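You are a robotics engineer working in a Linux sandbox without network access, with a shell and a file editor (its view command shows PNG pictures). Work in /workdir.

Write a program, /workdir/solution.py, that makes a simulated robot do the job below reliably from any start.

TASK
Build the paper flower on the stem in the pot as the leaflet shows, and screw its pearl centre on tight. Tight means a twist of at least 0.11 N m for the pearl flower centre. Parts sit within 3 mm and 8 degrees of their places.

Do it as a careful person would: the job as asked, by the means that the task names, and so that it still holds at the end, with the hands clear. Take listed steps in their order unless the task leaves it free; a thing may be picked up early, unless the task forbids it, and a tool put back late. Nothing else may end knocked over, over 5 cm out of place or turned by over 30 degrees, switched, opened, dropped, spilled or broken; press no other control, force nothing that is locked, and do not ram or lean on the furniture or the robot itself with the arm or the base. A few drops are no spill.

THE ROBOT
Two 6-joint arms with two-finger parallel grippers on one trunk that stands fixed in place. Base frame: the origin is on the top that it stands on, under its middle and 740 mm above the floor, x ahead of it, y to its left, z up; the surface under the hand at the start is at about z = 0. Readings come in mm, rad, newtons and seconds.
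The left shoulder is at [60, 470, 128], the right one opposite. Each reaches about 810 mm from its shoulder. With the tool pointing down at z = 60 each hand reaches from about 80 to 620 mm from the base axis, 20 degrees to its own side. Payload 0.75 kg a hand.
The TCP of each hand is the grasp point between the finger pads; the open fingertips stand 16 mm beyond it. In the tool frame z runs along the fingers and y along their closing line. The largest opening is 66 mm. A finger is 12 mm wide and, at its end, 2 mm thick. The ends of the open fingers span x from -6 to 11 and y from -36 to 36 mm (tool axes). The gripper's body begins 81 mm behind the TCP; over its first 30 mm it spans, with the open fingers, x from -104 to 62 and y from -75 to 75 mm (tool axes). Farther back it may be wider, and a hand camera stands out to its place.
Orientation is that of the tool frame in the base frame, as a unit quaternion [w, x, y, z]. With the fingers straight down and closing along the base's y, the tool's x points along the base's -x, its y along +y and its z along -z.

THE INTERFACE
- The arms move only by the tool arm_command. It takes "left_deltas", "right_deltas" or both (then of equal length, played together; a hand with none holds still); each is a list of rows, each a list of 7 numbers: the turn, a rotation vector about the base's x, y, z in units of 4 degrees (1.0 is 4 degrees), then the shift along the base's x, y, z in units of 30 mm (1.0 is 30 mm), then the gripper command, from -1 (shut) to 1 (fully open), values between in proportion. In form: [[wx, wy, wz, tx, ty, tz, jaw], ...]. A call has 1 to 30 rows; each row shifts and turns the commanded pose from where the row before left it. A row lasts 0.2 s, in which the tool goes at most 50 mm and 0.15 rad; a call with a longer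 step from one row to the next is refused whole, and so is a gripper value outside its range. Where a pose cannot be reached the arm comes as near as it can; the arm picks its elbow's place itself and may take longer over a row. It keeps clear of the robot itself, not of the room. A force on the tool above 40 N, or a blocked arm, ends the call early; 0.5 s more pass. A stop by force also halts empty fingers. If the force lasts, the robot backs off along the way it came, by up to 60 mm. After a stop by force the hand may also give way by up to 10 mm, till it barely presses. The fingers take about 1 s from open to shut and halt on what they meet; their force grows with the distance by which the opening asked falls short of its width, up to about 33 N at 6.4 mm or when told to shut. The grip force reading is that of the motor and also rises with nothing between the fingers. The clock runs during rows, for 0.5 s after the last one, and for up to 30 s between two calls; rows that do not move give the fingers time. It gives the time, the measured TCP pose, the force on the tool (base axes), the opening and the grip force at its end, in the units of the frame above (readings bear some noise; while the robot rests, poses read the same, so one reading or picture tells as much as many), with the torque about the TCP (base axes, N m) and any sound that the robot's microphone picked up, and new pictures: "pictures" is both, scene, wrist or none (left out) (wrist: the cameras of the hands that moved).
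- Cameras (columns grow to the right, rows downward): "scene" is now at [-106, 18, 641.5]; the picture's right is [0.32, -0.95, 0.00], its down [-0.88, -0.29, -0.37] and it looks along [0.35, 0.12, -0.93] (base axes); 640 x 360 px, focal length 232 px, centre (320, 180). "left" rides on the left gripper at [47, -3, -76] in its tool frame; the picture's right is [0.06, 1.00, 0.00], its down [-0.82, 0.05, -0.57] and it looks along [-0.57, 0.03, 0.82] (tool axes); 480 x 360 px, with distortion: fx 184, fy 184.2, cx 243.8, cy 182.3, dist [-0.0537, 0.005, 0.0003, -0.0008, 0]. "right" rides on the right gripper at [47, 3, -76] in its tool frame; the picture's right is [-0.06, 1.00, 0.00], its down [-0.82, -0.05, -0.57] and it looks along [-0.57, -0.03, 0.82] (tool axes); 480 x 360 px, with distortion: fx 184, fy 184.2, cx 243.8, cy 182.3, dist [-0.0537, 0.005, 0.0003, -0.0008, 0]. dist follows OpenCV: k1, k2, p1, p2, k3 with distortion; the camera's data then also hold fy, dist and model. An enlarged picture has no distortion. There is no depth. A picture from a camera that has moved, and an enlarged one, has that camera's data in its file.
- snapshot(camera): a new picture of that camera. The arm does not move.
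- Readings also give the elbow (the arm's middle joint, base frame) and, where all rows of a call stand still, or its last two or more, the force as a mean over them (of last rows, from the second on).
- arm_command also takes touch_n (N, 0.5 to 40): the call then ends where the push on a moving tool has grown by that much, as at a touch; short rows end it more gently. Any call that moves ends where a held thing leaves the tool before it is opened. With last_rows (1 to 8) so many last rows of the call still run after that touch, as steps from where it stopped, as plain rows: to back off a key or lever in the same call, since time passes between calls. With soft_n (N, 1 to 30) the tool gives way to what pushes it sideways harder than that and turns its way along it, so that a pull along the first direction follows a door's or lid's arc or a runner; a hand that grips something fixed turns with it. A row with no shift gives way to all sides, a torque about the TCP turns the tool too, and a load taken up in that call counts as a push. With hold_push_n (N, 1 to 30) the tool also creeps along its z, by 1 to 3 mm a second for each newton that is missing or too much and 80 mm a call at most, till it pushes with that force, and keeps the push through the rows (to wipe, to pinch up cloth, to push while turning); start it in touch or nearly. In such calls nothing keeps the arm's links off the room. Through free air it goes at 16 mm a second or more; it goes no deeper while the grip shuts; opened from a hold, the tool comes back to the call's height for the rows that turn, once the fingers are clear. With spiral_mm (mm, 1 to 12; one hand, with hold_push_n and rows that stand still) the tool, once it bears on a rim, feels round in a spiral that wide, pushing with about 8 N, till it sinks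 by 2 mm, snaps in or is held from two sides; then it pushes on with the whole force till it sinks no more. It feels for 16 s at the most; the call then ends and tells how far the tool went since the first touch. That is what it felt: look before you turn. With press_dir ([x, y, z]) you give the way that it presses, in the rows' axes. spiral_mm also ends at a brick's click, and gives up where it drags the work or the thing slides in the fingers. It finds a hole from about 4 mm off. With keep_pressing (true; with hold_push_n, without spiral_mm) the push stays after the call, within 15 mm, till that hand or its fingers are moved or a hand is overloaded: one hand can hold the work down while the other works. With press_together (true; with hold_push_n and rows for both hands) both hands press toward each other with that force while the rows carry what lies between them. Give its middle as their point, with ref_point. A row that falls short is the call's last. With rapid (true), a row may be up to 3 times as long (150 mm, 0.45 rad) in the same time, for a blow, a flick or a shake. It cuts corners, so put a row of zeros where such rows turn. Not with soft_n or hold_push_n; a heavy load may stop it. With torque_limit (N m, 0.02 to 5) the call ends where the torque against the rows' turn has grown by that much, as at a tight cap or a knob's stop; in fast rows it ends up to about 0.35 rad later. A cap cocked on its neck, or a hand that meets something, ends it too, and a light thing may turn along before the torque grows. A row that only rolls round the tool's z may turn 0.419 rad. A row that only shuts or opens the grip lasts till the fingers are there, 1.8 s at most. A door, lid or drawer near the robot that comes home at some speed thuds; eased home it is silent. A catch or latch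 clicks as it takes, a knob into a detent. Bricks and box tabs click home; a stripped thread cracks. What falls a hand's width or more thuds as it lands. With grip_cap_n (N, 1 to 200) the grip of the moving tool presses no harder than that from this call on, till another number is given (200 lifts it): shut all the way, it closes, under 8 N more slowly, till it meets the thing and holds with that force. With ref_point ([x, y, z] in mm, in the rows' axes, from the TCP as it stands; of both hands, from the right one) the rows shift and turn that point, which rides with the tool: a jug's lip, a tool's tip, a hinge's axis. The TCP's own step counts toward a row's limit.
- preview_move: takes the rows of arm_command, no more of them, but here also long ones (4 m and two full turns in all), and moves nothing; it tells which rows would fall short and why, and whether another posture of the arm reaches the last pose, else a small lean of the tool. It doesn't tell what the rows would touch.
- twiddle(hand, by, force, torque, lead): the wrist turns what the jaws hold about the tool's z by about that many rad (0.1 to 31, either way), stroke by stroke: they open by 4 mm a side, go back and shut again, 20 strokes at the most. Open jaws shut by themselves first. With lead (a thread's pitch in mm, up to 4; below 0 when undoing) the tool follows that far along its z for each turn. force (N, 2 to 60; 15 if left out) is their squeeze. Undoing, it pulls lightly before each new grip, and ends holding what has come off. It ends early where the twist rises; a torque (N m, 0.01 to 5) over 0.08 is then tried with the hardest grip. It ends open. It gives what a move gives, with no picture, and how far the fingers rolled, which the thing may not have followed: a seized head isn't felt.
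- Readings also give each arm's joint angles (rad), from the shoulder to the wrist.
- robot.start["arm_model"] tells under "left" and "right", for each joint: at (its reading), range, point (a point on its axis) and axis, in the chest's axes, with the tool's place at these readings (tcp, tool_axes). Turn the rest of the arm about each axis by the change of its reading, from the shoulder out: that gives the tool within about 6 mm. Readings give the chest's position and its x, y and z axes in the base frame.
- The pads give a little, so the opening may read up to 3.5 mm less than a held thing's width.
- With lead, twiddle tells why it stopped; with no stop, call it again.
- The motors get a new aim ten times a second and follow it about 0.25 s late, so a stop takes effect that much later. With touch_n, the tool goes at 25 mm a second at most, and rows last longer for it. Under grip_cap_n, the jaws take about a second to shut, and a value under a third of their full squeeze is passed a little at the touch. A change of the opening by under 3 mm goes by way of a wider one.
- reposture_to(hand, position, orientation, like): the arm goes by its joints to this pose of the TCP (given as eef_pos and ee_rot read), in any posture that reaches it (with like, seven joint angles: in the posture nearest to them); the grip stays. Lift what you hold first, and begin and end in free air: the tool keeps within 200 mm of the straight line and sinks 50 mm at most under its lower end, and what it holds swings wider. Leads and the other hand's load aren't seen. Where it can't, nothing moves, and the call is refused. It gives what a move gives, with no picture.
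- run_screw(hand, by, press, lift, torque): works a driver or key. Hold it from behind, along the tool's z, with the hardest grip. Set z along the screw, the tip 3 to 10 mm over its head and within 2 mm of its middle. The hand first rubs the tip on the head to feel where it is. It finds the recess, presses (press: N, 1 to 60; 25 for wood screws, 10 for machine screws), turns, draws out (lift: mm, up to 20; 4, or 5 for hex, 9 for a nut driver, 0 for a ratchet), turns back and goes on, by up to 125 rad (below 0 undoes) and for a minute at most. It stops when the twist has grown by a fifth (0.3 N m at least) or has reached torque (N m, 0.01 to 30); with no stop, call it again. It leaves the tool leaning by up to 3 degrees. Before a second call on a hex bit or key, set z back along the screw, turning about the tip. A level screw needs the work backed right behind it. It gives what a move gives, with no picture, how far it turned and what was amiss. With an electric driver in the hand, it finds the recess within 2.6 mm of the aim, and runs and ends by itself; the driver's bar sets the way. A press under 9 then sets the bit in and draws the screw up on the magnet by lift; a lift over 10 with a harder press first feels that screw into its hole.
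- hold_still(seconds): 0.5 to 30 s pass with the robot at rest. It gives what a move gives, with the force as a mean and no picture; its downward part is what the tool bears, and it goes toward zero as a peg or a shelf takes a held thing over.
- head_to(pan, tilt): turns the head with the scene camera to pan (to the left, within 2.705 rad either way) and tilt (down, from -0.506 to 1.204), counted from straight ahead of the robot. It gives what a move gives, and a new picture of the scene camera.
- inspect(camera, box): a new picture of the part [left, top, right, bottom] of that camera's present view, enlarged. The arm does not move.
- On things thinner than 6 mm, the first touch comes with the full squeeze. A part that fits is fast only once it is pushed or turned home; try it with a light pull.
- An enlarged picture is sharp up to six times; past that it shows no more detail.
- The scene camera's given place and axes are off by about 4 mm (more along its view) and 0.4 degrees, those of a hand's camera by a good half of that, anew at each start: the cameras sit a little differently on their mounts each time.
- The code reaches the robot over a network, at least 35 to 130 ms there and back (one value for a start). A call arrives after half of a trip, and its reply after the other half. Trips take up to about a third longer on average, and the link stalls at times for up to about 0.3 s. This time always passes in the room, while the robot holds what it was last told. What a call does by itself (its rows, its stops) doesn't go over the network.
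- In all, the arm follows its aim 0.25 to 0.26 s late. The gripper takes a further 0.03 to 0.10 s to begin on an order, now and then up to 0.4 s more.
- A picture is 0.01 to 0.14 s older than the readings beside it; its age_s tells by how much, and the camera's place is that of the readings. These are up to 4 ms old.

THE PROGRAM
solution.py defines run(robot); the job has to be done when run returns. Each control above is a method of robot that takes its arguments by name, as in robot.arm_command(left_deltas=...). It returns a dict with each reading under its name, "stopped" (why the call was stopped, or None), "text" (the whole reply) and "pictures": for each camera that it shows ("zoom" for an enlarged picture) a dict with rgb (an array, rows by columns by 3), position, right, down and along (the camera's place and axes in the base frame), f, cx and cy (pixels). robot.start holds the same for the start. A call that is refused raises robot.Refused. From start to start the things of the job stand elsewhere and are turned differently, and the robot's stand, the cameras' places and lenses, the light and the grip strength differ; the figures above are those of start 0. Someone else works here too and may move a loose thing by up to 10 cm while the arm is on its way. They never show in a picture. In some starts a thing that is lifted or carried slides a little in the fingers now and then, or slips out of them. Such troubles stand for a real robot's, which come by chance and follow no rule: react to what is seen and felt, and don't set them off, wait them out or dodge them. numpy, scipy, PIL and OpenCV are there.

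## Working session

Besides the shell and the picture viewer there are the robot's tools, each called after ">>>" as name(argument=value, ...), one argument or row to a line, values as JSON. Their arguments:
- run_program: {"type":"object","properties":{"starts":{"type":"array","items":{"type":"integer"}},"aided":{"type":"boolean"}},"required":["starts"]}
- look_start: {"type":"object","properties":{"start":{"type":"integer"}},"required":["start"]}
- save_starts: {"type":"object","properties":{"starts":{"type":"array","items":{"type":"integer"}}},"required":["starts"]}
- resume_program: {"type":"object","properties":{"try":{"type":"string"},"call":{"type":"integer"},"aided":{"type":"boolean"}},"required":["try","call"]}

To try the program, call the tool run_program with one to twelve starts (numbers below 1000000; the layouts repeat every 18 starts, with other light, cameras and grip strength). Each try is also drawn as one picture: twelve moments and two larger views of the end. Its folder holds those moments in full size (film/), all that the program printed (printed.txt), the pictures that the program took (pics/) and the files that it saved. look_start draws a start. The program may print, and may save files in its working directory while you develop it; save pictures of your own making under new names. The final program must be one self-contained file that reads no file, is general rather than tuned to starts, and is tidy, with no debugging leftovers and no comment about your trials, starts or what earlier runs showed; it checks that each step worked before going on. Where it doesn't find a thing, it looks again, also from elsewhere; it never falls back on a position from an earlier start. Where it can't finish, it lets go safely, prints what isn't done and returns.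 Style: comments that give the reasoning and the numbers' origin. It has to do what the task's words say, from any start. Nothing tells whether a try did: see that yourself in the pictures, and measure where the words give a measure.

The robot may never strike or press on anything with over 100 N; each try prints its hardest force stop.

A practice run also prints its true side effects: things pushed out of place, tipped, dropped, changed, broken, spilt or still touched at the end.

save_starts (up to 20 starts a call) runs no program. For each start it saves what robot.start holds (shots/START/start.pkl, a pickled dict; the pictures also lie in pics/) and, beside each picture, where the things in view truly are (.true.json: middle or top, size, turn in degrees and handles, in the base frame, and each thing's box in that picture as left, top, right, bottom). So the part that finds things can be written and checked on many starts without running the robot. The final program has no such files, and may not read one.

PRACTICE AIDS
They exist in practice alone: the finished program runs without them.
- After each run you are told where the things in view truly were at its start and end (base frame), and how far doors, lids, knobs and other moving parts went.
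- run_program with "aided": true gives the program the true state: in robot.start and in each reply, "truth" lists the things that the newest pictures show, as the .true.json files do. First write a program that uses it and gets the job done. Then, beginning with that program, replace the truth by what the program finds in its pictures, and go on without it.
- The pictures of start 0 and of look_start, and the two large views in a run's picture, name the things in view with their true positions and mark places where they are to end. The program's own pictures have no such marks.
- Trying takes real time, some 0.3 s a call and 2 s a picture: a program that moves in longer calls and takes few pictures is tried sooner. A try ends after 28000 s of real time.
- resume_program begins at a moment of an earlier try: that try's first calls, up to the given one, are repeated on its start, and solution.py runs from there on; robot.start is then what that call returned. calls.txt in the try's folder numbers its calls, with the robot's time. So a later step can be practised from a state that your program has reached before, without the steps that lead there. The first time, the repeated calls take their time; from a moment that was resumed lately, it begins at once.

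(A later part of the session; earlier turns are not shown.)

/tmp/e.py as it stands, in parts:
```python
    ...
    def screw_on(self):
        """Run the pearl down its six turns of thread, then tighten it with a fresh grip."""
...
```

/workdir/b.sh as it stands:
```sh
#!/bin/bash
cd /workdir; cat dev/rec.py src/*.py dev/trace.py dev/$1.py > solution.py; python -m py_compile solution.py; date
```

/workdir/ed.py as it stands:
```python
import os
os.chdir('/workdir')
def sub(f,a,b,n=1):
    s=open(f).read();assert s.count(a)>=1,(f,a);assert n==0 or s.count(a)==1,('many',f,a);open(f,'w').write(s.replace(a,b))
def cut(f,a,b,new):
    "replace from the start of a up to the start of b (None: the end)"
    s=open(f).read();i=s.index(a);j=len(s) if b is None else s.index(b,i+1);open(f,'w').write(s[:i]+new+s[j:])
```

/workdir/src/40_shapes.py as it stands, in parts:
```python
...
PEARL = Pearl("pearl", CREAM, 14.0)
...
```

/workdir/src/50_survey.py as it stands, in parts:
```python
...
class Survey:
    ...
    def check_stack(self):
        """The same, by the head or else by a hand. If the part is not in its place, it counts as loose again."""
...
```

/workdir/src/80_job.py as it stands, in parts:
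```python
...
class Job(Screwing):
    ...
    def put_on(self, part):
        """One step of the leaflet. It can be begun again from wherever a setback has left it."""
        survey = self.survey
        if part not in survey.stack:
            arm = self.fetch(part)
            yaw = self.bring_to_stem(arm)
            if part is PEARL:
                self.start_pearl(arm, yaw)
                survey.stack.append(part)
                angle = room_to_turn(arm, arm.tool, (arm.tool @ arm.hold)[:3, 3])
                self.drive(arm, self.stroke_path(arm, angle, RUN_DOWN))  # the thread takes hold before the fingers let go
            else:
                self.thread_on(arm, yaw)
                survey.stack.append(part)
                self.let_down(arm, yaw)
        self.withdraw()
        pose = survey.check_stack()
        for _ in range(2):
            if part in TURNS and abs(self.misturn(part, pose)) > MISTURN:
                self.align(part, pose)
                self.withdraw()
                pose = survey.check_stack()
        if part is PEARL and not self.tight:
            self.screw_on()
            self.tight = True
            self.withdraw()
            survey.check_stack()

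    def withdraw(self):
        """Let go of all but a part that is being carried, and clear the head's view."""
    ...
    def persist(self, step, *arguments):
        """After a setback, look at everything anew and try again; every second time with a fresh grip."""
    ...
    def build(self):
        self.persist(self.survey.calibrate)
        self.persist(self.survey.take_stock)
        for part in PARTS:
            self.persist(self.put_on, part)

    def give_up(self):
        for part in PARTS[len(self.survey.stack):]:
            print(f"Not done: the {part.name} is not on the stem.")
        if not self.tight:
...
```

```bash
cd /workdir && cat src/30_motion.py
```

```text
# ------------------------------------------------------------------------------------------------
# Moving the arms
# ------------------------------------------------------------------------------------------------

class Setback(Exception):
    """A step did not work. The caller looks again and retries, or gives up."""


FULL_OPENING = 66.0
EASE = 6.0  # the open fingers stand so far off a hub
# The hand without its fingers as balls (x, y, z, radius in tool axes), read off side views of it:
# rail, camera, bracket, motor, wrist.
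HAND_BALLS = np.array([[2, y, -86, 22] for y in (-60, -30, 0, 30, 60)]
                      + [[52, 0, -83, 12], [33, 0, -88, 10], [-89, 0, -116, 30], [-55, 0, -122, 22],
                         [-10, 0, -115, 30], [0, 0, -160, 38], [0, 0, -200, 40]], float)
# One finger; y counts outward from its pad.
FINGER_BALLS = np.array([[3, 1, 11, 5], [3, 4, 0, 10], [3, 9, -20, 17], [3, 14, -46, 27]], float)
STIFFNESS = np.array([250, 250, 280, 60, 90, 10]) * 1e3  # N mm per rad of each joint, measured by pressing on the bench
NO_LOAD = np.zeros((0, 4))
# What is fixed to the bench, as upright cylinders (x, y, radius, bottom, top): the foot, clamp and
# leaning pole of the head's mast, and the arms' feet.
FIXTURES = np.array([[0, 0, 52, 0, 25], [0, 0, 40, 0, 95]]
                    + [[-0.25 * z + 10, 0, 32, z, z + 60] for z in range(60, 660, 60)]
                    + [[60, y, radius, 0, top] for y in (-470, 470) for radius, top in ((102, 22), (68, 170))], float)
# Boxes (low corner, high corner): the back and side walls; and, with y counted from the middle of the
# left board, the neighbour's end of the bench with its tray of shirts.
WALLS = np.array([[[735, -999, 0], [999, 999, 999]], [[-999, -999, 0], [999, -640, 999]]], float)
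NEIGHBOUR = np.array([[[195, 170, 0], [600, 999, 50]], [[205, 185, 0], [600, 999, 130]]], float)
LEAFLET_SIZE = (420, 297)  # A3
LEAFLET_STAND = shift(z=8) @ turn(1, 30 * DEG)  # its easel, seen from the middle of the lower edge


def box_gap(points, low, high):
    beyond = np.maximum(low - points, points - high)
    return norm(np.maximum(beyond, 0), axis=-1) + np.minimum(beyond.max(-1), 0)


class Room:
    """What the arms have to keep clear of."""

    def __init__(self):
        self.boxes = WALLS
        self.leaflet = None
        self.things = {}  # upright cylinders for each thing
        self.arms = {}

    @property
    def stem(self):
        return self.things[POT][0, :2]

    def gap(self, balls, ignore=()):
        """Least distance between a set of balls and all things and arms that are not to be ignored."""
        points = balls[..., :3]
        gap = np.min([box_gap(points, *box) for box in self.boxes], 0)
        if self.leaflet is not None:
            half, height = LEAFLET_SIZE[0] / 2, LEAFLET_SIZE[1]
            gap = np.minimum(gap, box_gap(apply(inverse(self.leaflet), points), [0, -half, -8], [200, half, height]))
        for x, y, radius, bottom, top in np.concatenate(
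                [FIXTURES] + [shape for thing, shape in self.things.items() if thing not in ignore]):
            aside = np.hypot(points[..., 0] - x, points[..., 1] - y) - radius
            above = np.maximum(points[..., 2] - top, bottom - points[..., 2])
            gap = np.minimum(gap, np.where((aside > 0) & (above > 0), np.hypot(aside, above), np.maximum(aside, above)))
        for other in self.arms.values():
            if other.hand not in ignore:
                for *centre, radius in other.balls(other.q, FULL_OPENING):
                    gap = np.minimum(gap, norm(points - centre, axis=-1) - radius - 10)
        return (gap - balls[..., 3]).min(-1)


class Arm:
    """One arm, steered by its joints so that their friction can be allowed for."""

    def __init__(self, robot, hand, calibration, room):
        self.robot, self.hand, self.calibration, self.room = robot, hand, calibration, room
        self.chain = calibration.chains[hand]
        self.side = np.sign(self.chain.shoulder[1])
        self.opening = FULL_OPENING  # as last ordered
        self.held, self.hold = None, None  # the part in the fingers, and its pose in tool axes
        self.note(robot.start)
        self.aim = self.q - np.mean(self.dead_band(self.q), 0)  # where the motors are taken to be aiming
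        self.aim_weight = 2  # how many moves' worth of evidence there is for that
        room.arms[hand] = self

    def note(self, reply):
        self.q = read_joints(self.hand, reply)
        self.width = reply[self.hand + "_gripper_width"]
        self.roll_torque = -self.chain.forward(self.q)[:3, 2] @ reply[self.hand + "_wrist_torque"]  # of the last joint

    @property
    def tool(self):
        return self.calibration.true_tool(self.hand, self.q)

    @property
    def load(self):
        """Balls of what is held, in tool axes."""
        return self.held.balls_at(self.hold) if self.held else NO_LOAD

    def joints_for(self, tool):
        return self.calibration.joints_for(self.hand, tool)

    def dead_band(self, q):
        """Reading minus aim of each joint after turning up, and after turning down (measured by
        stepping each to and fro). In between, friction holds the joint."""
        low = np.zeros(np.shape(q)) + [-3.3, -5.3, -5.4, -3.3, -2.7, -3.7]
        high = np.zeros(np.shape(q)) + [2.8, 14.1, 5.5, 3.3, 5.7, 3.7]
        low[..., 1:3] += [28, 7] * self.chain.levers(q)  # sag and friction grow with the load
        high[..., 1:3] += [85, 25] * self.chain.levers(q)
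        return low / 1000, high / 1000

    def balls(self, q, opening, load=None):
        """Fingers, hand, forearm, upper arm and load as balls in the base frame."""
        fingers = (FINGER_BALLS + [0, opening / 2, 0, 0])[:, None] * [[1, 1, 1, 1], [1, -1, 1, 1]]
        local = np.concatenate([fingers.reshape(-1, 4), HAND_BALLS, self.load if load is None else load])
        elbow, wrist, _ = self.chain.links(q)
        links = ([wrist + (elbow - wrist) * share for share in (0.15, 0.3, 0.5, 0.75, 1)]
                 + [elbow + (self.chain.shoulder - elbow) * 0.3])
        centres = np.concatenate([np.stack(links, -2),
                                  apply(self.calibration.true_tool(self.hand, q), local[:, :3])], -2)
        radii = np.broadcast_to(np.r_[36, 34, 30, 34, 42, 34, local[:, 3]], centres.shape[:-1])
        return np.concatenate([centres, radii[..., None]], -1)

    def reserve(self, q):
        """How far (rad) the posture is from a joint's end, a straight elbow or a straight wrist."""
        ends = np.minimum(q - self.chain.limits[:, 0], self.chain.limits[:, 1] - q).min(-1)
        return np.min([ends - 0.04, q[..., 2] - self.chain.crank - 0.3, q[..., 4] - 0.3], 0)

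    def clearance(self, q, opening=None, load=None, ignore=(), floor=True):
        """Least distance (mm) of the arm from the room and from itself; far below 0 if out of reach.
        Without floor, the fingertips and the load may come down to the bench."""
        balls = self.balls(q, max(self.opening, self.width) if opening is None else opening, load)
        body = balls[..., 10:14 + len(HAND_BALLS), :]  # from the fingers' roots to the wrist
        low = balls if floor else body
        gap = np.minimum(self.room.gap(balls, (self.hand, *ignore)), (low[..., 2] - low[..., 3]).min(-1) - BOARD_TOP)
        for k in range(3):
            apart = norm(body[..., :-3, :3] - balls[..., k:k + 1, :3], axis=-1) - body[..., :-3, 3]
            gap = np.minimum(gap, 3 * (apart.min(-1) - balls[..., k, 3]))  # known well, so it counts threefold
        return np.where(self.reserve(q) > 0, gap, -999)

    def follow(self, path, leave=()):
        """Play joint waypoints, one a row. A joint that is to turn is aimed at the edge of its dead band,
        any other at the middle, where it stays put. The joints listed in leave keep their aims."""
        held, sense, aims = self.q.copy(), np.zeros(6), [self.aim]
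        for q in np.clip(path, *(self.chain.limits + [0.015, -0.015]).T):
            turning = (abs(q - held) > 0.001) | ((q - held) * sense > 0)
            sense = np.where(turning, np.sign(q - held), sense)
            held = np.where(turning, q, held)
            low, high = self.dead_band(held)
            aim = held - (low + high) / 2 + sense * (high - low) / 2
            aim[list(leave)] = self.aim[list(leave)]
            aims += list(self.spaced(aims[-1], aim, 48, 0.145))
        return self.play(aims[1:] + aims[-1:])  # the arm needs a row more to get there

    def rest(self):
        """Take the pull off all joints, so that the arm does not creep on."""
        self.follow([self.q])

    def play(self, aims):
        """Send the motors through these aims."""
        for first in range(0, len(aims), 30):
            part = np.array([self.aim, *aims[first:first + 30]])
            poses = self.chain.forward(part)
            rows = np.c_[rotvec(poses[1:] @ inverse(poses[:-1])) / (4 * DEG), np.diff(poses[:, :3, 3], axis=0) / 30,
                         np.full(len(part) - 1, 2 * self.opening / FULL_OPENING - 1)]
            reply = self.robot.arm_command(**{self.hand + "_deltas": rows.tolist()})
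            self.note(reply)
            self.aim = part[-1]
            if reply["stopped"] or "as far as the arm can" in reply["text"]:
                self.lose_aim()
                break
        return reply

    def lose_aim(self):
        """The robot has set the aim by itself, to where the arm was."""
        self.aim, self.aim_weight = self.q - np.clip(0, *self.dead_band(self.q)), 0.3

    def mend_aim(self, before):
        """After a free move, each joint that turned shows where the motors are really aiming. Stick-slip scatters
        that by 4 mrad, so it is averaged: over few moves where the arm is nearly straight, since there
        a millimetre's drift of the aim is worth 10 mrad at the elbow."""
        low, high = self.dead_band(self.q)
        lag = self.q - self.aim
        expected = np.where(self.q - before > 0.003, low, np.where(self.q - before < -0.003, high, np.clip(lag, low, high)))
        memory = 3 if self.q[2] - self.chain.crank < 0.9 else 15
        self.aim_weight = min(self.aim_weight + 1, memory) if abs(lag - expected).max() < 0.05 else 1.3
        self.aim = self.aim + (lag - expected) / self.aim_weight

    def spaced(self, start, end, stride, angle):
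        """Waypoints after start, so close that the tool moves by stride (mm) and angle at most."""
        poses = self.chain.forward(np.linspace(start, end, 9))
        need = max(norm(np.diff(poses[:, :3, 3], axis=0), axis=1).max() / stride,
                   norm(rotvec(poses[1:] @ inverse(poses[:-1])), axis=1).max() / angle, abs(end - start).max() / 8 / 0.15)
        return np.linspace(start, end, int(need * 8) + 2)[1:]

    def free_move(self, path):
        before = self.q if len(path) < 3 else path[-3]
        reply = self.follow(path)
        if reply["stopped"]:
            raise Setback(f"the {self.hand} arm was stopped: {reply['stopped']}")
        self.mend_aim(before if len(path) < 3 else before + self.q - path[-1])

    def line_to(self, tool, stride):
        start = self.tool
        count = int(max(norm((tool - start)[:3, 3]) / stride, norm(rotvec(tool @ inverse(start))) / 0.08)) + 1
        path = self.joints_for(np.array([between(start, tool, (k + 1) / count) for k in range(count)]))
        if self.reserve(path).min() < min(self.reserve(self.q), 0) - 0.12:
            raise Setback(f"the {self.hand} arm cannot reach that far")
        return path

    def glide(self, tool, stride=12.0):
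        """Move the tool on a straight line."""
        self.free_move(self.line_to(tool, stride))
        self.rest()

    def rise(self, height):
        """Take the tool straight up to that height, or as far as it reaches and stays clear."""
        path = self.joints_for(shift(z=np.arange(0, max(height - self.tool[2, 3], 1), 12.0)) @ self.tool)
        gaps = self.clearance(path, ignore=[POT] if norm(self.tool[:2, 3] - self.room.stem) < 40 else [], floor=False)
        path = path[np.logical_and.accumulate(gaps >= min(gaps[0] - 4, 4))][1:]
        if len(path) and gaps[0] > -900:
            self.free_move(path)

    def rates(self, point, q):
        """How fast a point of the tool moves with each joint (mm per rad)."""
        places = apply(self.calibration.true_tool(self.hand, q + np.eye(7, 6) * 1e-3), point)
        return (places[:6] - places[6]) * 1e3

    @property
    def strain(self):
        """How far each joint's aim lies beyond what friction accounts for: it presses on something."""
        low, high = self.dead_band(self.q)
        return self.aim - np.clip(self.aim, self.q - high, self.q - low)

    def nudge(self, point, step):
        """Move a point of the tool a little or, where it is held back, press that much harder. The shoulder
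        lowers it. The two light wrist joints steer it: they stick least, and on their short lever a slip counts least."""
        turns = self.strain
        turns[[1, 3, 4]] += np.linalg.solve(self.rates(point, self.q)[[1, 3, 4]].T, step)
        turns[1] *= step[2] != 0
        self.follow([self.q + turns], leave=(0, 2, 5))

    def settle(self, point, target, tolerance):
        """Bring a point of the tool over the target."""
        for _ in range(8):
            miss = (target - apply(self.tool, point)) * [1, 1, 0]
            if norm(miss) < tolerance:
                break
            self.nudge(point, 0.8 * miss)

    def feed(self, point, target, force):
        """Lower a point of the tool to the target in small steps, steering it back onto the plumb line each time:
        on a chamfer the soft wrist would swerve and jam. Gives up at about that force (N). Tells whether it got there."""
        stalls = 0
        for _ in range(40):
            miss = target - apply(self.tool, point)
            stalled = -self.strain[1] * STIFFNESS[1] / self.rates(point, self.q)[1, 2] > force
            stalls += stalled
            if miss[2] > -0.5 or stalls > 3:
                break
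            self.nudge(point, np.r_[np.clip(miss[:2], -1.5, 1.5), -0.1 if stalled else max(miss[2], -2)])
        return miss[2] > -0.5

    def route(self, goal):
        """Corners of a clear way through joint space: direct, or by one or two postures in between."""
        ends = np.array([self.q, goal])
        margins = np.minimum(self.clearance(ends) - 2, 20)
        places = self.chain.forward(ends)[:, :3, 3]

        def clear(a, b):
            # 20 mm are kept, except next to an end that itself has less.
            path = np.linspace(a, b, 28, axis=-2)
            away = norm(self.chain.forward(path)[..., None, :3, 3] - places, axis=-1)
            return (self.clearance(path) > np.minimum((margins + away / 6).min(-1), 20)).all(-1)

        def length(a, b):
            return norm((a - b) * [3, 3, 2, 1, 1, 0.7], axis=-1)

        if clear(*ends):
            return [goal]
        random = np.random.default_rng(0)
        vias = (self.q + (goal - self.q) * random.uniform(-0.1, 1.1, (1500, 6)) + random.uniform(0.1, 1, (1500, 1))
                * random.normal([0, -0.4, 0, 0, 0, 0], [0.3, 0.3, 0.4, 0.3, 0.4, 0.3], (1500, 6)))
        vias = vias[self.clearance(vias) > 20]
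        vias = vias[np.argsort(length(self.q, vias) + length(vias, goal))]
        firsts, seconds = [], []
        for batch in np.array_split(vias, 30):
            there, back = clear(self.q, batch), clear(batch, goal)
            if (there & back).any():
                return [batch[there & back][0], goal]
            firsts, seconds = firsts + list(batch[there][:2]), seconds + list(batch[back][:2])
            if len(firsts) > 5 and len(seconds) > 5:
                pairs = np.array(list(itertools.product(firsts[-6:], seconds[-6:])))
                pairs = pairs[clear(pairs[:, 0], pairs[:, 1])]
                if len(pairs):
                    return [*pairs[0], goal]
        raise Setback(f"no clear way for the {self.hand} arm")

    def travel(self, goal):
        """Go to a posture by a clear way."""
        for _ in range(3):
            corners = [self.q] + self.route(goal)
            path = np.concatenate([self.spaced(a, b, 35, 0.125) for a, b in zip(corners, corners[1:])])
            self.free_move(path)
            if abs(self.q - goal).max() < 0.03:
                return
        raise Setback(f"the {self.hand} arm does not get to its goal")

    def park(self):
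        """Up and out to its own side, where the arm hides nothing from the head."""
        goal = self.chain.solve(shift(250, 480 * self.side, 300) @ turn(1, 165 * DEG))
        if abs(self.q - goal).max() > 0.1:
            self.travel(goal)

    def set_opening(self, opening):
        self.opening = opening
        rows = [[0.0] * 6 + [2 * opening / FULL_OPENING - 1]] * 2
        self.note(self.robot.arm_command(**{self.hand + "_deltas": rows}))

    def release(self):
        self.set_opening(2 * (self.held.radius + EASE))
        self.held = None

    @property
    def grips(self):
        return -4.5 < self.width - 2 * self.held.radius < 2.5  # the pads give by up to 3.5 mm

    def check_grip(self):
        if not self.grips:
            raise Setback(f"the {self.held.name} is not in the fingers")


class Eyes:
    """Takes pictures."""

    def __init__(self, robot, calibration, room):
        self.robot, self.calibration, self.room = robot, calibration, room
        self.wide = {camera: View(picture, camera, calibration) for camera, picture in robot.start["pictures"].items()}

    def turn_head(self, pan, tilt):
        picture = self.robot.head_to(pan=pan, tilt=tilt)["pictures"]["scene"]
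        self.wide["scene"] = View(picture, "scene", self.calibration)
        return self.wide["scene"]

    def snapshot(self, camera):
        self.wide[camera] = View(self.robot.snapshot(camera=camera)["pictures"][camera], camera, self.calibration)
        return self.wide[camera]

    def zoom(self, camera, points):
        """An enlarged picture that holds these points."""
        wide = self.wide[camera]
        if camera == "scene":
            pose = self.calibration.camera_poses([wide])[0]
        else:
            pose = self.room.arms[camera].tool @ self.calibration.mount(camera)
        pixels = np.clip(wide.project(points, pose), 0, wide.size)
        size = wide.size * np.clip((np.ptp(pixels, axis=0) / wide.size).max(), 1 / 6, 0.95)  # sharp up to six times
        corner = np.clip((pixels.min(0) + pixels.max(0) - size) / 2, 0, wide.size - size)
        box = np.round(np.r_[corner, corner + size]).astype(int).tolist()
        return View(self.robot.inspect(camera=camera, box=box)["pictures"]["zoom"], camera, self.calibration)

    def zoom_on(self, camera, centre, radius):
        return self.zoom(camera, centre + np.r_[circle(radius, 0, 12), [UP * radius, -UP * radius]])
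```

```bash
cd /workdir && cat dev/rec.py dev/trace.py dev/full.py dev/al.py dev/res.py
```

```text
import pickle as _pk, threading as _th, time as _tm, os as _os, sys as _sys, faulthandler as _fh
class Rec:
    """development only: logs every call; kills the try when it hangs"""
    def __init__(s,robot,limit=900):
        s._r=robot; s.start=robot.start; s.Refused=robot.Refused; s.f=open('log.pkl','wb'); s.n=0; s.t0=_tm.time(); s.limit=limit
        s._log('start',{},robot.start)
    def _log(s,name,kw,r):
        _fh.dump_traceback_later(150,exit=True,file=_sys.__stderr__)
        if _tm.time()-s.t0>s.limit: print('WATCHDOG',flush=True); _os._exit(3)
        d={k:v for k,v in r.items() if k!='pictures'}; d['wall']=_tm.time()-s.t0
        d['pictures']={c:{a:b for a,b in p.items() if a!='rgb'} for c,p in r.get('pictures',{}).items()}
        _pk.dump((name,kw,d),s.f); s.f.flush(); s.last=r
    def __getattr__(s,name):
        fn=getattr(s._r,name)
        def w(**kw):
            r=fn(**kw); s.n+=1; s._log(name,kw,r); return r
        return w


# ---- development tracing ----
np.set_printoptions(precision=1,suppress=True,linewidth=200)
_TF=open('trace.txt','w');_R=[None];_N=[0]
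def tr(*a):
    r=_R[0];_TF.write(f"[{r.n} {r.last.get('clock',0):.0f}s] "+' '.join(str(x) for x in a)+'\n');_TF.flush()
def _nm(s): return getattr(s,'name',type(s).__name__)
def _ps(p): return f"{p[:3,3]} ax{p[:2,2]/DEG} tilt {tilt_of(p)/DEG:.1f} yaw {yaw_of(p)/DEG:.1f}"
def _draw(v,shape,pose):
    im=(255*(v.rgb/255)**.8)[...,::-1].astype(np.uint8).copy()
    for l in outline_of(shape,pose,v):
        for p in np.clip(v.project(apply(pose,l.points)),-999,1999): cv2.circle(im,tuple(int(x) for x in np.round(p*16)),16,(0,0,255),-1,cv2.LINE_AA,4)
    _N[0]+=1;f=f'o{_N[0]:03d}';cv2.imwrite(f+'.jpg',im);return f
_fit,_rec,_in=fit_outline,recognise,[0]
def fit_outline(views,shape,*a,**k):
    s=_fit(views,shape,*a,**k)
    if not _in[0]: tr('  fit',len(views),views[0].camera,_nm(shape),f'q{s.quality:.2f}',_ps(s.pose),_draw(views[0],shape,s.pose))
    return s
def recognise(view,shape,*a,**k):
    _in[0]=1;s=_rec(view,shape,*a,**k);_in[0]=0
    if _sys._getframe(2).f_code.co_name=='stroke' and s.quality>.35: return s
    tr('  rec',view.camera,_nm(shape),f'q{s.quality:.2f}',_ps(s.pose),_draw(view,shape,s.pose));return s
def _wrap(cls,name,post=None,pre=None):
    f=getattr(cls,name,None)
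    if f is None: return
    def w(self,*a,**k):
        if pre: pre(self,*a,**k)
        r=f(self,*a,**k)
        if post: tr(name,post(self,r,*a,**k))
        return r
    setattr(cls,name,w)
def _hs(h): return f"{h[:3,3]} lean {np.arctan2(h[0,2],-h[2,2])/DEG:.1f} side {h[1,2]/DEG:.1f} spin {np.arctan2(h[1,0],h[1,1])/DEG:.1f}"
_si=Setback.__init__
def _sinit(s,*a): _si(s,*a);tr('SETBACK',*a)
Setback.__init__=_sinit
_wrap(Arm,'settle',lambda s,r,p,t,*a:f"miss {apply(s.tool,p)-t}")
_wrap(Arm,'glide',lambda s,r,t,*a,**k:f"{s.hand} to {t[:3,3]} miss {(s.tool-t)[:3,3]} F{_R[0].last.get(s.hand+'_force')}")
_wrap(Arm,'set_opening',lambda s,r,o,*a,**k:f"{o} -> {s.width} {_R[0].last[s.hand+'_grip_force']}N")
_wrap(Job,'choose_grip',lambda s,g,p,*a,**k:f"{p.name} {g.arm.hand} {_hs(g.hold)}" if g else None)
_wrap(Job,'sight_held',lambda s,h,arm,*a,**k:f"q{h.quality:.2f} "+_hs(arm.hold)+f" o{_N[0]:03d}")
_NG=[]
def _ng(s,p,st): _NG.append(np.r_[apply(s.tool,p),-s.strain[1]*STIFFNESS[1]/s.rates(p,s.q)[1,2]])
_wrap(Arm,'nudge',None,_ng)
_wrap(Arm,'feed',lambda s,r,p,t,*a,**k:f"{r} "+' '.join('%.1f,%.1f,%.0f/%.0f'%tuple(x-np.r_[t[:2],STEM_TOP,0]) for x in _NG+[np.r_[apply(s.tool,p),0]]),lambda *a,**k:_NG.clear())
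class _Hub:
    def __init__(s,p,extra=[]): s.p=p;s.extra=extra
    def lines(s,eye): return [rim(s.p.radius,s.p.height-.6,40,0,0),rim(HOLE,s.p.height-.6,10,0,0),rim(HOLE,0,30,0,0)]+s.extra
_sh,_st=sight_hub,sight_tip
def sight_hub(v,p,pose):
    s=_sh(v,p,pose);_draw(v,_Hub(p),s.pose)
    if s.quality<.5: tr('  hub',f'q{s.quality:.2f} o{_N[0]:03d}')
    return s
def sight_tip(v,p,pose,th,foot):
    f=_st(v,p,pose,th,foot)
    if f is not None:
        _N[0]-=1;_draw(v,_Hub(p,[Line(apply(inverse(pose),f+circle(3.8,196.4,12)),0,0,0)]),pose);tr('  tip',f,'moved',f-foot,'hub-tip',pose[:3,3]-f-UP*STEM_TOP)
    return f
def save(job,tag):
    c,s=job.calibration,job.survey;ix=lambda p:-1 if p is POT else PARTS.index(p)
    _pk.dump(dict(start={k:v for k,v in _R[0].start.items()},x=c.x,boards=c.boards,greys=c.greys,tips=c.fingertips,boxes=job.room.boxes,leaflet=job.room.leaflet,things={ix(p):v for p,v in job.room.things.items()},
      stack=len(s.stack),places={ix(p):v for p,v in s.places.items()},pot=s.pot,yaw=s.leaf_yaw,notes=job.offsets,unc=s.uncovered,arms=[(a.q,a.aim,a.opening,a.width) for a in job.arms],read=job.eyes.wide['scene'].read),open(f'state_{tag}.pkl','wb'))
    tr('STATE',tag,'call',_R[0].n)
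def restore(robot,f):
    d=_pk.load(open(f,'rb'));robot.start=d['start'];job=Job(robot);c,s=job.calibration,job.survey;th=PARTS+(POT,)
    c.x,c.boards,c.greys,c.fingertips,job.room.boxes,job.room.leaflet,s.pot,s.leaf_yaw,job.offsets=[d[k] for k in'x boards greys tips boxes leaflet pot yaw notes'.split()]
    job.room.things.update({th[i]:v for i,v in d['things'].items()});s.places.update({th[i]:v for i,v in d['places'].items()});s.stack+=PARTS[:d['stack']]
    for a,v in zip(job.arms,d['arms']): a.q,a.aim,a.opening,a.width=v;a.aim_weight=20
    job.eyes.wide['scene'].read=d['read'];s.uncovered=d.get('unc') or (s.leaf_yaw,s.sight_gravel());return job
_tri=triangulate
class _Ci:
    def __init__(s,r): s.r=r
    def lines(s,eye): return [rim(s.r,0,20,0,0)]
def triangulate(vs,c,r,reach):
    s=_tri(vs,c,r,reach);tr('  tri',r,f'q{s.quality:.2f}',s.pose[:3,3],*[_draw(v,_Ci(r),s.pose) for v in vs]);return s
_sp=sight_pearl
def sight_pearl(v,pose,*a,**k):
    _in[0]=1;s=_sp(v,pose,*a,**k);_in[0]=0;tr('  pearl',f'q{s.quality:.2f}',_ps(s.pose),'moved',(s.pose-pose)[:3,3],_draw(v,PEARL,s.pose));return s
def T(job,tag,cam='scene'):
    job.eyes.zoom_on(cam,job.survey.pot+UP*195,40)
    tr('TRUTH',tag,'; '.join(f"{t['name'].split()[0]} {t['centre'][:2] if t['name'][:2] in('we','pe') else ''} z{t['foot_top_z'][0]} y{t['yaw']:.0f} t{t['tilt']}" for t in _R[0].last['truth'] if t['name'].split()[0] in('pearl','yellow','weighted','small','pink','large')))
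def txt(r): return [l for l in r['text'].split('\n') if not l.startswith(('left','chest','head','right','clock'))]

_TW=[];_CP=[]
_pt=Survey.pot_turn
def _ptw(s,b,g):
    v=_pt(s,b,g);t={t['name'].split()[0]:t.get('yaw') for t in _LT};arm=[a for a in s.room.arms.values() if a.held is PEARL and PEARL in s.stack]
    if not arm: tr('  pot_turn',round(v/DEG,1),'guess',round(g/DEG,1));return v
    arm=arm[0];_CP.append((arm.tool@arm.hold)[:3,3])
    _TW.append('%.0f'%(100*arm.roll_torque)+('<%d>'%round(v/DEG) if v else '')+('r%d'%((t['pearl']-t['weighted'])%360) if 'pearl' in t and 'weighted' in t and (v or arm.roll_torque>.1) else ''))
    return v
Survey.pot_turn=_ptw
def _pre(s,arm,*a,**k): _TW.clear();_CP[:]=[(arm.tool@arm.hold)[:3,3]]
def _post(s,r,arm,path,w):
    c=np.array(_CP)-_CP[0];f=s.frictions[arm.hand]
    return f"{arm.hand} p{w.press} {r} tot {_tot[0]:.0f} lo{c.min(0)} hi{c.max(0)} fr {np.median(f):.3f}/{np.std(f):.3f} w{arm.width} "+' '.join(_TW[-12:])
_wrap(Job,'drive_to_stop',_post,_pre)
_tot=[0]
def _sp2(s,arm,an,w): _tot[0]+=an/DEG
_wrap(Job,'stroke_path',None,_sp2)
_wrap(Job,'choose_wrench',lambda s,r,c,*a:f"{r[0].arm.hand} {_hs(r[0].hold)} back {(r[2]-r[1])/DEG:.0f}")
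def _truth(): return '; '.join(f"{t['name'].split()[0][:4]}{t['centre'][:2] if t['name'][:2] in('we','pe') else ''} z{t['foot_top_z'][0]:.0f} y{t['yaw']:.0f} t{t['tilt']}" for t in _LT if t['name'].split()[0] in('pearl','weighted','small','pink','large'))
_LT=[];_zm=Eyes.zoom
def _zoom(s,*a): v=_zm(s,*a);_LT[:]=_R[0].last.get('truth',[]);return v
Eyes.zoom=_zoom
_wrap(Job,'turn_back',lambda s,r,*a:_truth())
_wrap(Job,'screw_on',lambda s,r,*a:(s.eyes.zoom_on('scene',s.survey.pot+UP*150,120),_truth())[1])
_wrap(Job,'grasp',lambda s,r,p,po,g:_hs(g.arm.hold)+f' w{g.arm.width}')
_po=Job.persist
def _pers(s,step,*a):
    if step.__name__=='put_on': save(s,len(s.survey.stack))
    return _po(s,step,*a)
Job.persist=_pers
_wrap(Job,'screw_on',None,lambda s:save(s,8))
_wrap(Job,'misturn',lambda s,r,p,*a:f'{p.name} {r/DEG:.1f}')
_run=run
def run(robot):
    robot=_R[0]=Rec(robot,3600);_run(robot)
_ld=Job.let_down;_done=set()
def _ld2(s,arm,yaw):
    if arm.held in TURNS and arm.held not in _done: _done.add(arm.held);yaw+=9*DEG*(-1)**len(_done)
    _ld(s,arm,yaw)
Job.let_down=_ld2
def run(robot):
    robot=_R[0]=Rec(robot,3600);_run(robot)
def run(robot):
    robot=_R[0]=Rec(robot,2500);job=restore(robot,STATE)
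    job.survey.take_stock()
    for part in PARTS[min(len(job.survey.stack),7):UPTO]: job.persist(job.put_on,part)
```

```bash
cd /workdir && cat > /tmp/e1.py <<'EOF'
from ed import *
f='src/80_job.py'
sub(f,'''        if part is PEARL and not self.tight:
            self.screw_on()
            self.tight = True
            self.withdraw()
            survey.check_stack()
''','''        if part is PEARL:
            self.screw_on()
            self.tight = True
''')
sub(f,'''            self.persist(self.put_on, part)

''','''            self.persist(self.put_on, part)
        self.persist(self.withdraw)
        self.survey.check_stack()

''')
EOF
cp /tmp/e1.py e1.py && ./py e1.py && rm e1.py && ./b.sh al
```

```text
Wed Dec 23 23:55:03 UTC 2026
```

>>> run_program(
  starts=[13,8],
  aided=true,
)

```text
start 13: the program ran to its end; ended at 966 s after 709 calls; force stops 0; side effects: none; picture: runs/033_start13/film.png
truly, at the start (base frame, mm): weighted flower pot middle [240.0, 1.0, 99.0], turned 150.0 degrees; green paper leaf pair middle [420.0, -270.0, 18.0], turned 81.0 degrees; green stem sleeve middle [163.0, 143.0, 10.0], turned -90.0 degrees; teal paper calyx middle [99.0, -205.0, 6.0], turned 174.0 degrees; large purple petal ring middle [367.0, 355.0, 21.0], turned -85.0 degrees; pink petal ring middle [208.0, 284.0, 18.0], turned -111.0 degrees; small white petal ring middle [315.0, -253.0, 13.0], turned -68.0 degrees; yellow stamen ring middle [407.0, 13.0, 6.0], turned 91.0 degrees; pearl flower centre middle [196.0, -366.0, 17.0], turned 93.0 degrees; leaf board middle [343.0, -235.0, 3.0], turned -90.0 degrees; petal board middle [343.0, 265.0, 3.0], turned -90.0 degrees; flower leaflet middle [621.0, 3.0, 133.0],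 turned -93.0 degrees
truly, at the end (base frame, mm): weighted flower pot middle [240.0, 1.0, 99.0], turned 150.0 degrees; green paper leaf pair middle [240.0, 1.0, 82.0], turned -12.0 degrees; large purple petal ring middle [240.0, 0.0, 154.0], turned 81.0 degrees; pink petal ring middle [241.0, 1.0, 162.0], turned 47.0 degrees; small white petal ring middle [237.0, 0.0, 170.0], turned -156.0 degrees; yellow stamen ring middle [240.0, 1.0, 181.0], turned 75.0 degrees; pearl flower centre middle [196.0, -366.0, 17.0], turned 93.0 degrees; orange t-shirt middle [297.0, 537.0, 40.0], its own corners (two of the hem, then the upper outer ends) [[378.0, 557.0, 11.0], [298.0, 570.0, 6.0], [224.0, 604.0, 6.0], [329.0, 459.0, 11.0]], the middle of its top edge [217.0, 499.0, 16.0], 19% lying open; t-shirt tray middle [383.0, 543.0, 23.0], turned -90.0 degrees; blue t-shirt middle [467.0, 549.0, 34.0], its own corners (two of the hem, then the upper outer ends) [[514.0, 572.0, 6.0], [501.0, 512.0, 5.0], [479.0, 470.0, 5.0], [436.0, 579.0, 5.0]], the middle of its top edge [480.0, 493.0, 33.0], 19% lying open; petal board middle [343.0, 265.0, 3.0], turned -90.0 degrees; leaf board middle [343.0, -235.0, 3.0], turned -90.0 degrees
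Setback: the pearl is not in the fingers.
Setback: the pearl is not in the fingers.
Setback: the right arm does not get to its goal.
Setback: the pearl is not in the fingers.
Setback: the pearl is not in the fingers.
Setback: the pearl is not in the fingers.
Setback: the pearl is not in the fingers.
Giving up: 7 attempts have failed.
Not done: the pearl is not on the stem.
Not done: the pearl is not screwed tight.

start 8: the program ran to its end; ended at 1191 s after 896 calls; force stops 0; side effects: none; picture: runs/033_start8/film.png
truly, at the start (base frame, mm): weighted flower pot middle [371.0, -6.0, 99.0], turned 41.0 degrees; green paper leaf pair middle [447.0, -328.0, 18.0], turned -156.0 degrees; green stem sleeve middle [148.0, 44.0, 23.0], turned 166.0 degrees; teal paper calyx middle [290.0, -414.0, 9.0], turned -13.0 degrees; large purple petal ring middle [380.0, 274.0, 21.0], turned 14.0 degrees; pink petal ring middle [52.0, 125.0, 12.0], turned -89.0 degrees; small white petal ring middle [194.0, -51.0, 7.0], turned -87.0 degrees; yellow stamen ring middle [250.0, 316.0, 12.0], turned -147.0 degrees; pearl flower centre middle [63.0, -244.0, 12.0], turned -178.0 degrees; leaf board middle [318.0, -266.0, 3.0], turned -88.0 degrees; petal board middle [350.0, 253.0, 3.0], turned -89.0 degrees; flower leaflet middle [627.0, -6.0, 133.0], turned -88.0 degrees
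truly, at the end (base frame, mm): weighted flower pot middle [367.0, -7.0, 99.0], turned 27.0 degrees; green paper leaf pair middle [367.0, -7.0, 82.0], turned 150.0 degrees; green stem sleeve middle [367.0, -7.0, 104.0], turned 90.0 degrees; teal paper calyx middle [367.0, -3.0, 133.0], turned 103.0 degrees; large purple petal ring middle [367.0, -8.0, 154.0], turned 118.0 degrees; pink petal ring middle [367.0, -8.0, 162.0], turned -152.0 degrees; small white petal ring middle [367.0, -10.0, 170.0], turned -106.0 degrees; yellow stamen ring middle [368.0, -7.0, 181.0], turned 54.0 degrees; pearl flower centre middle [367.0, -7.0, 199.0], turned 69.0 degrees; orange t-shirt middle [297.0, 537.0, 40.0], its own corners (two of the hem, then the upper outer ends) [[378.0, 557.0, 11.0], [298.0, 570.0, 6.0], [224.0, 604.0, 6.0], [329.0, 459.0, 11.0]], the middle of its top edge [217.0, 499.0, 16.0], 19% lying open; t-shirt tray middle [383.0, 543.0, 23.0], turned -90.0 degrees; blue t-shirt middle [467.0, 549.0, 34.0], its own corners (two of the hem, then the upper outer ends) [[514.0, 572.0, 6.0], [501.0, 512.0, 5.0], [479.0, 470.0, 5.0], [436.0, 579.0, 5.0]], the middle of its top edge [480.0, 493.0, 33.0], 19% lying open; leaf board middle [318.0, -266.0, 3.0], turned -88.0 degrees; petal board middle [350.0, 254.0, 3.0], turned -89.0 degrees
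Setback: the right arm was stopped: stopped in row 14 (right hand): the held thing left the tool; the commanded pose is now the measured one.
Done: all eight parts are on the stem, and the pearl is tight.
```

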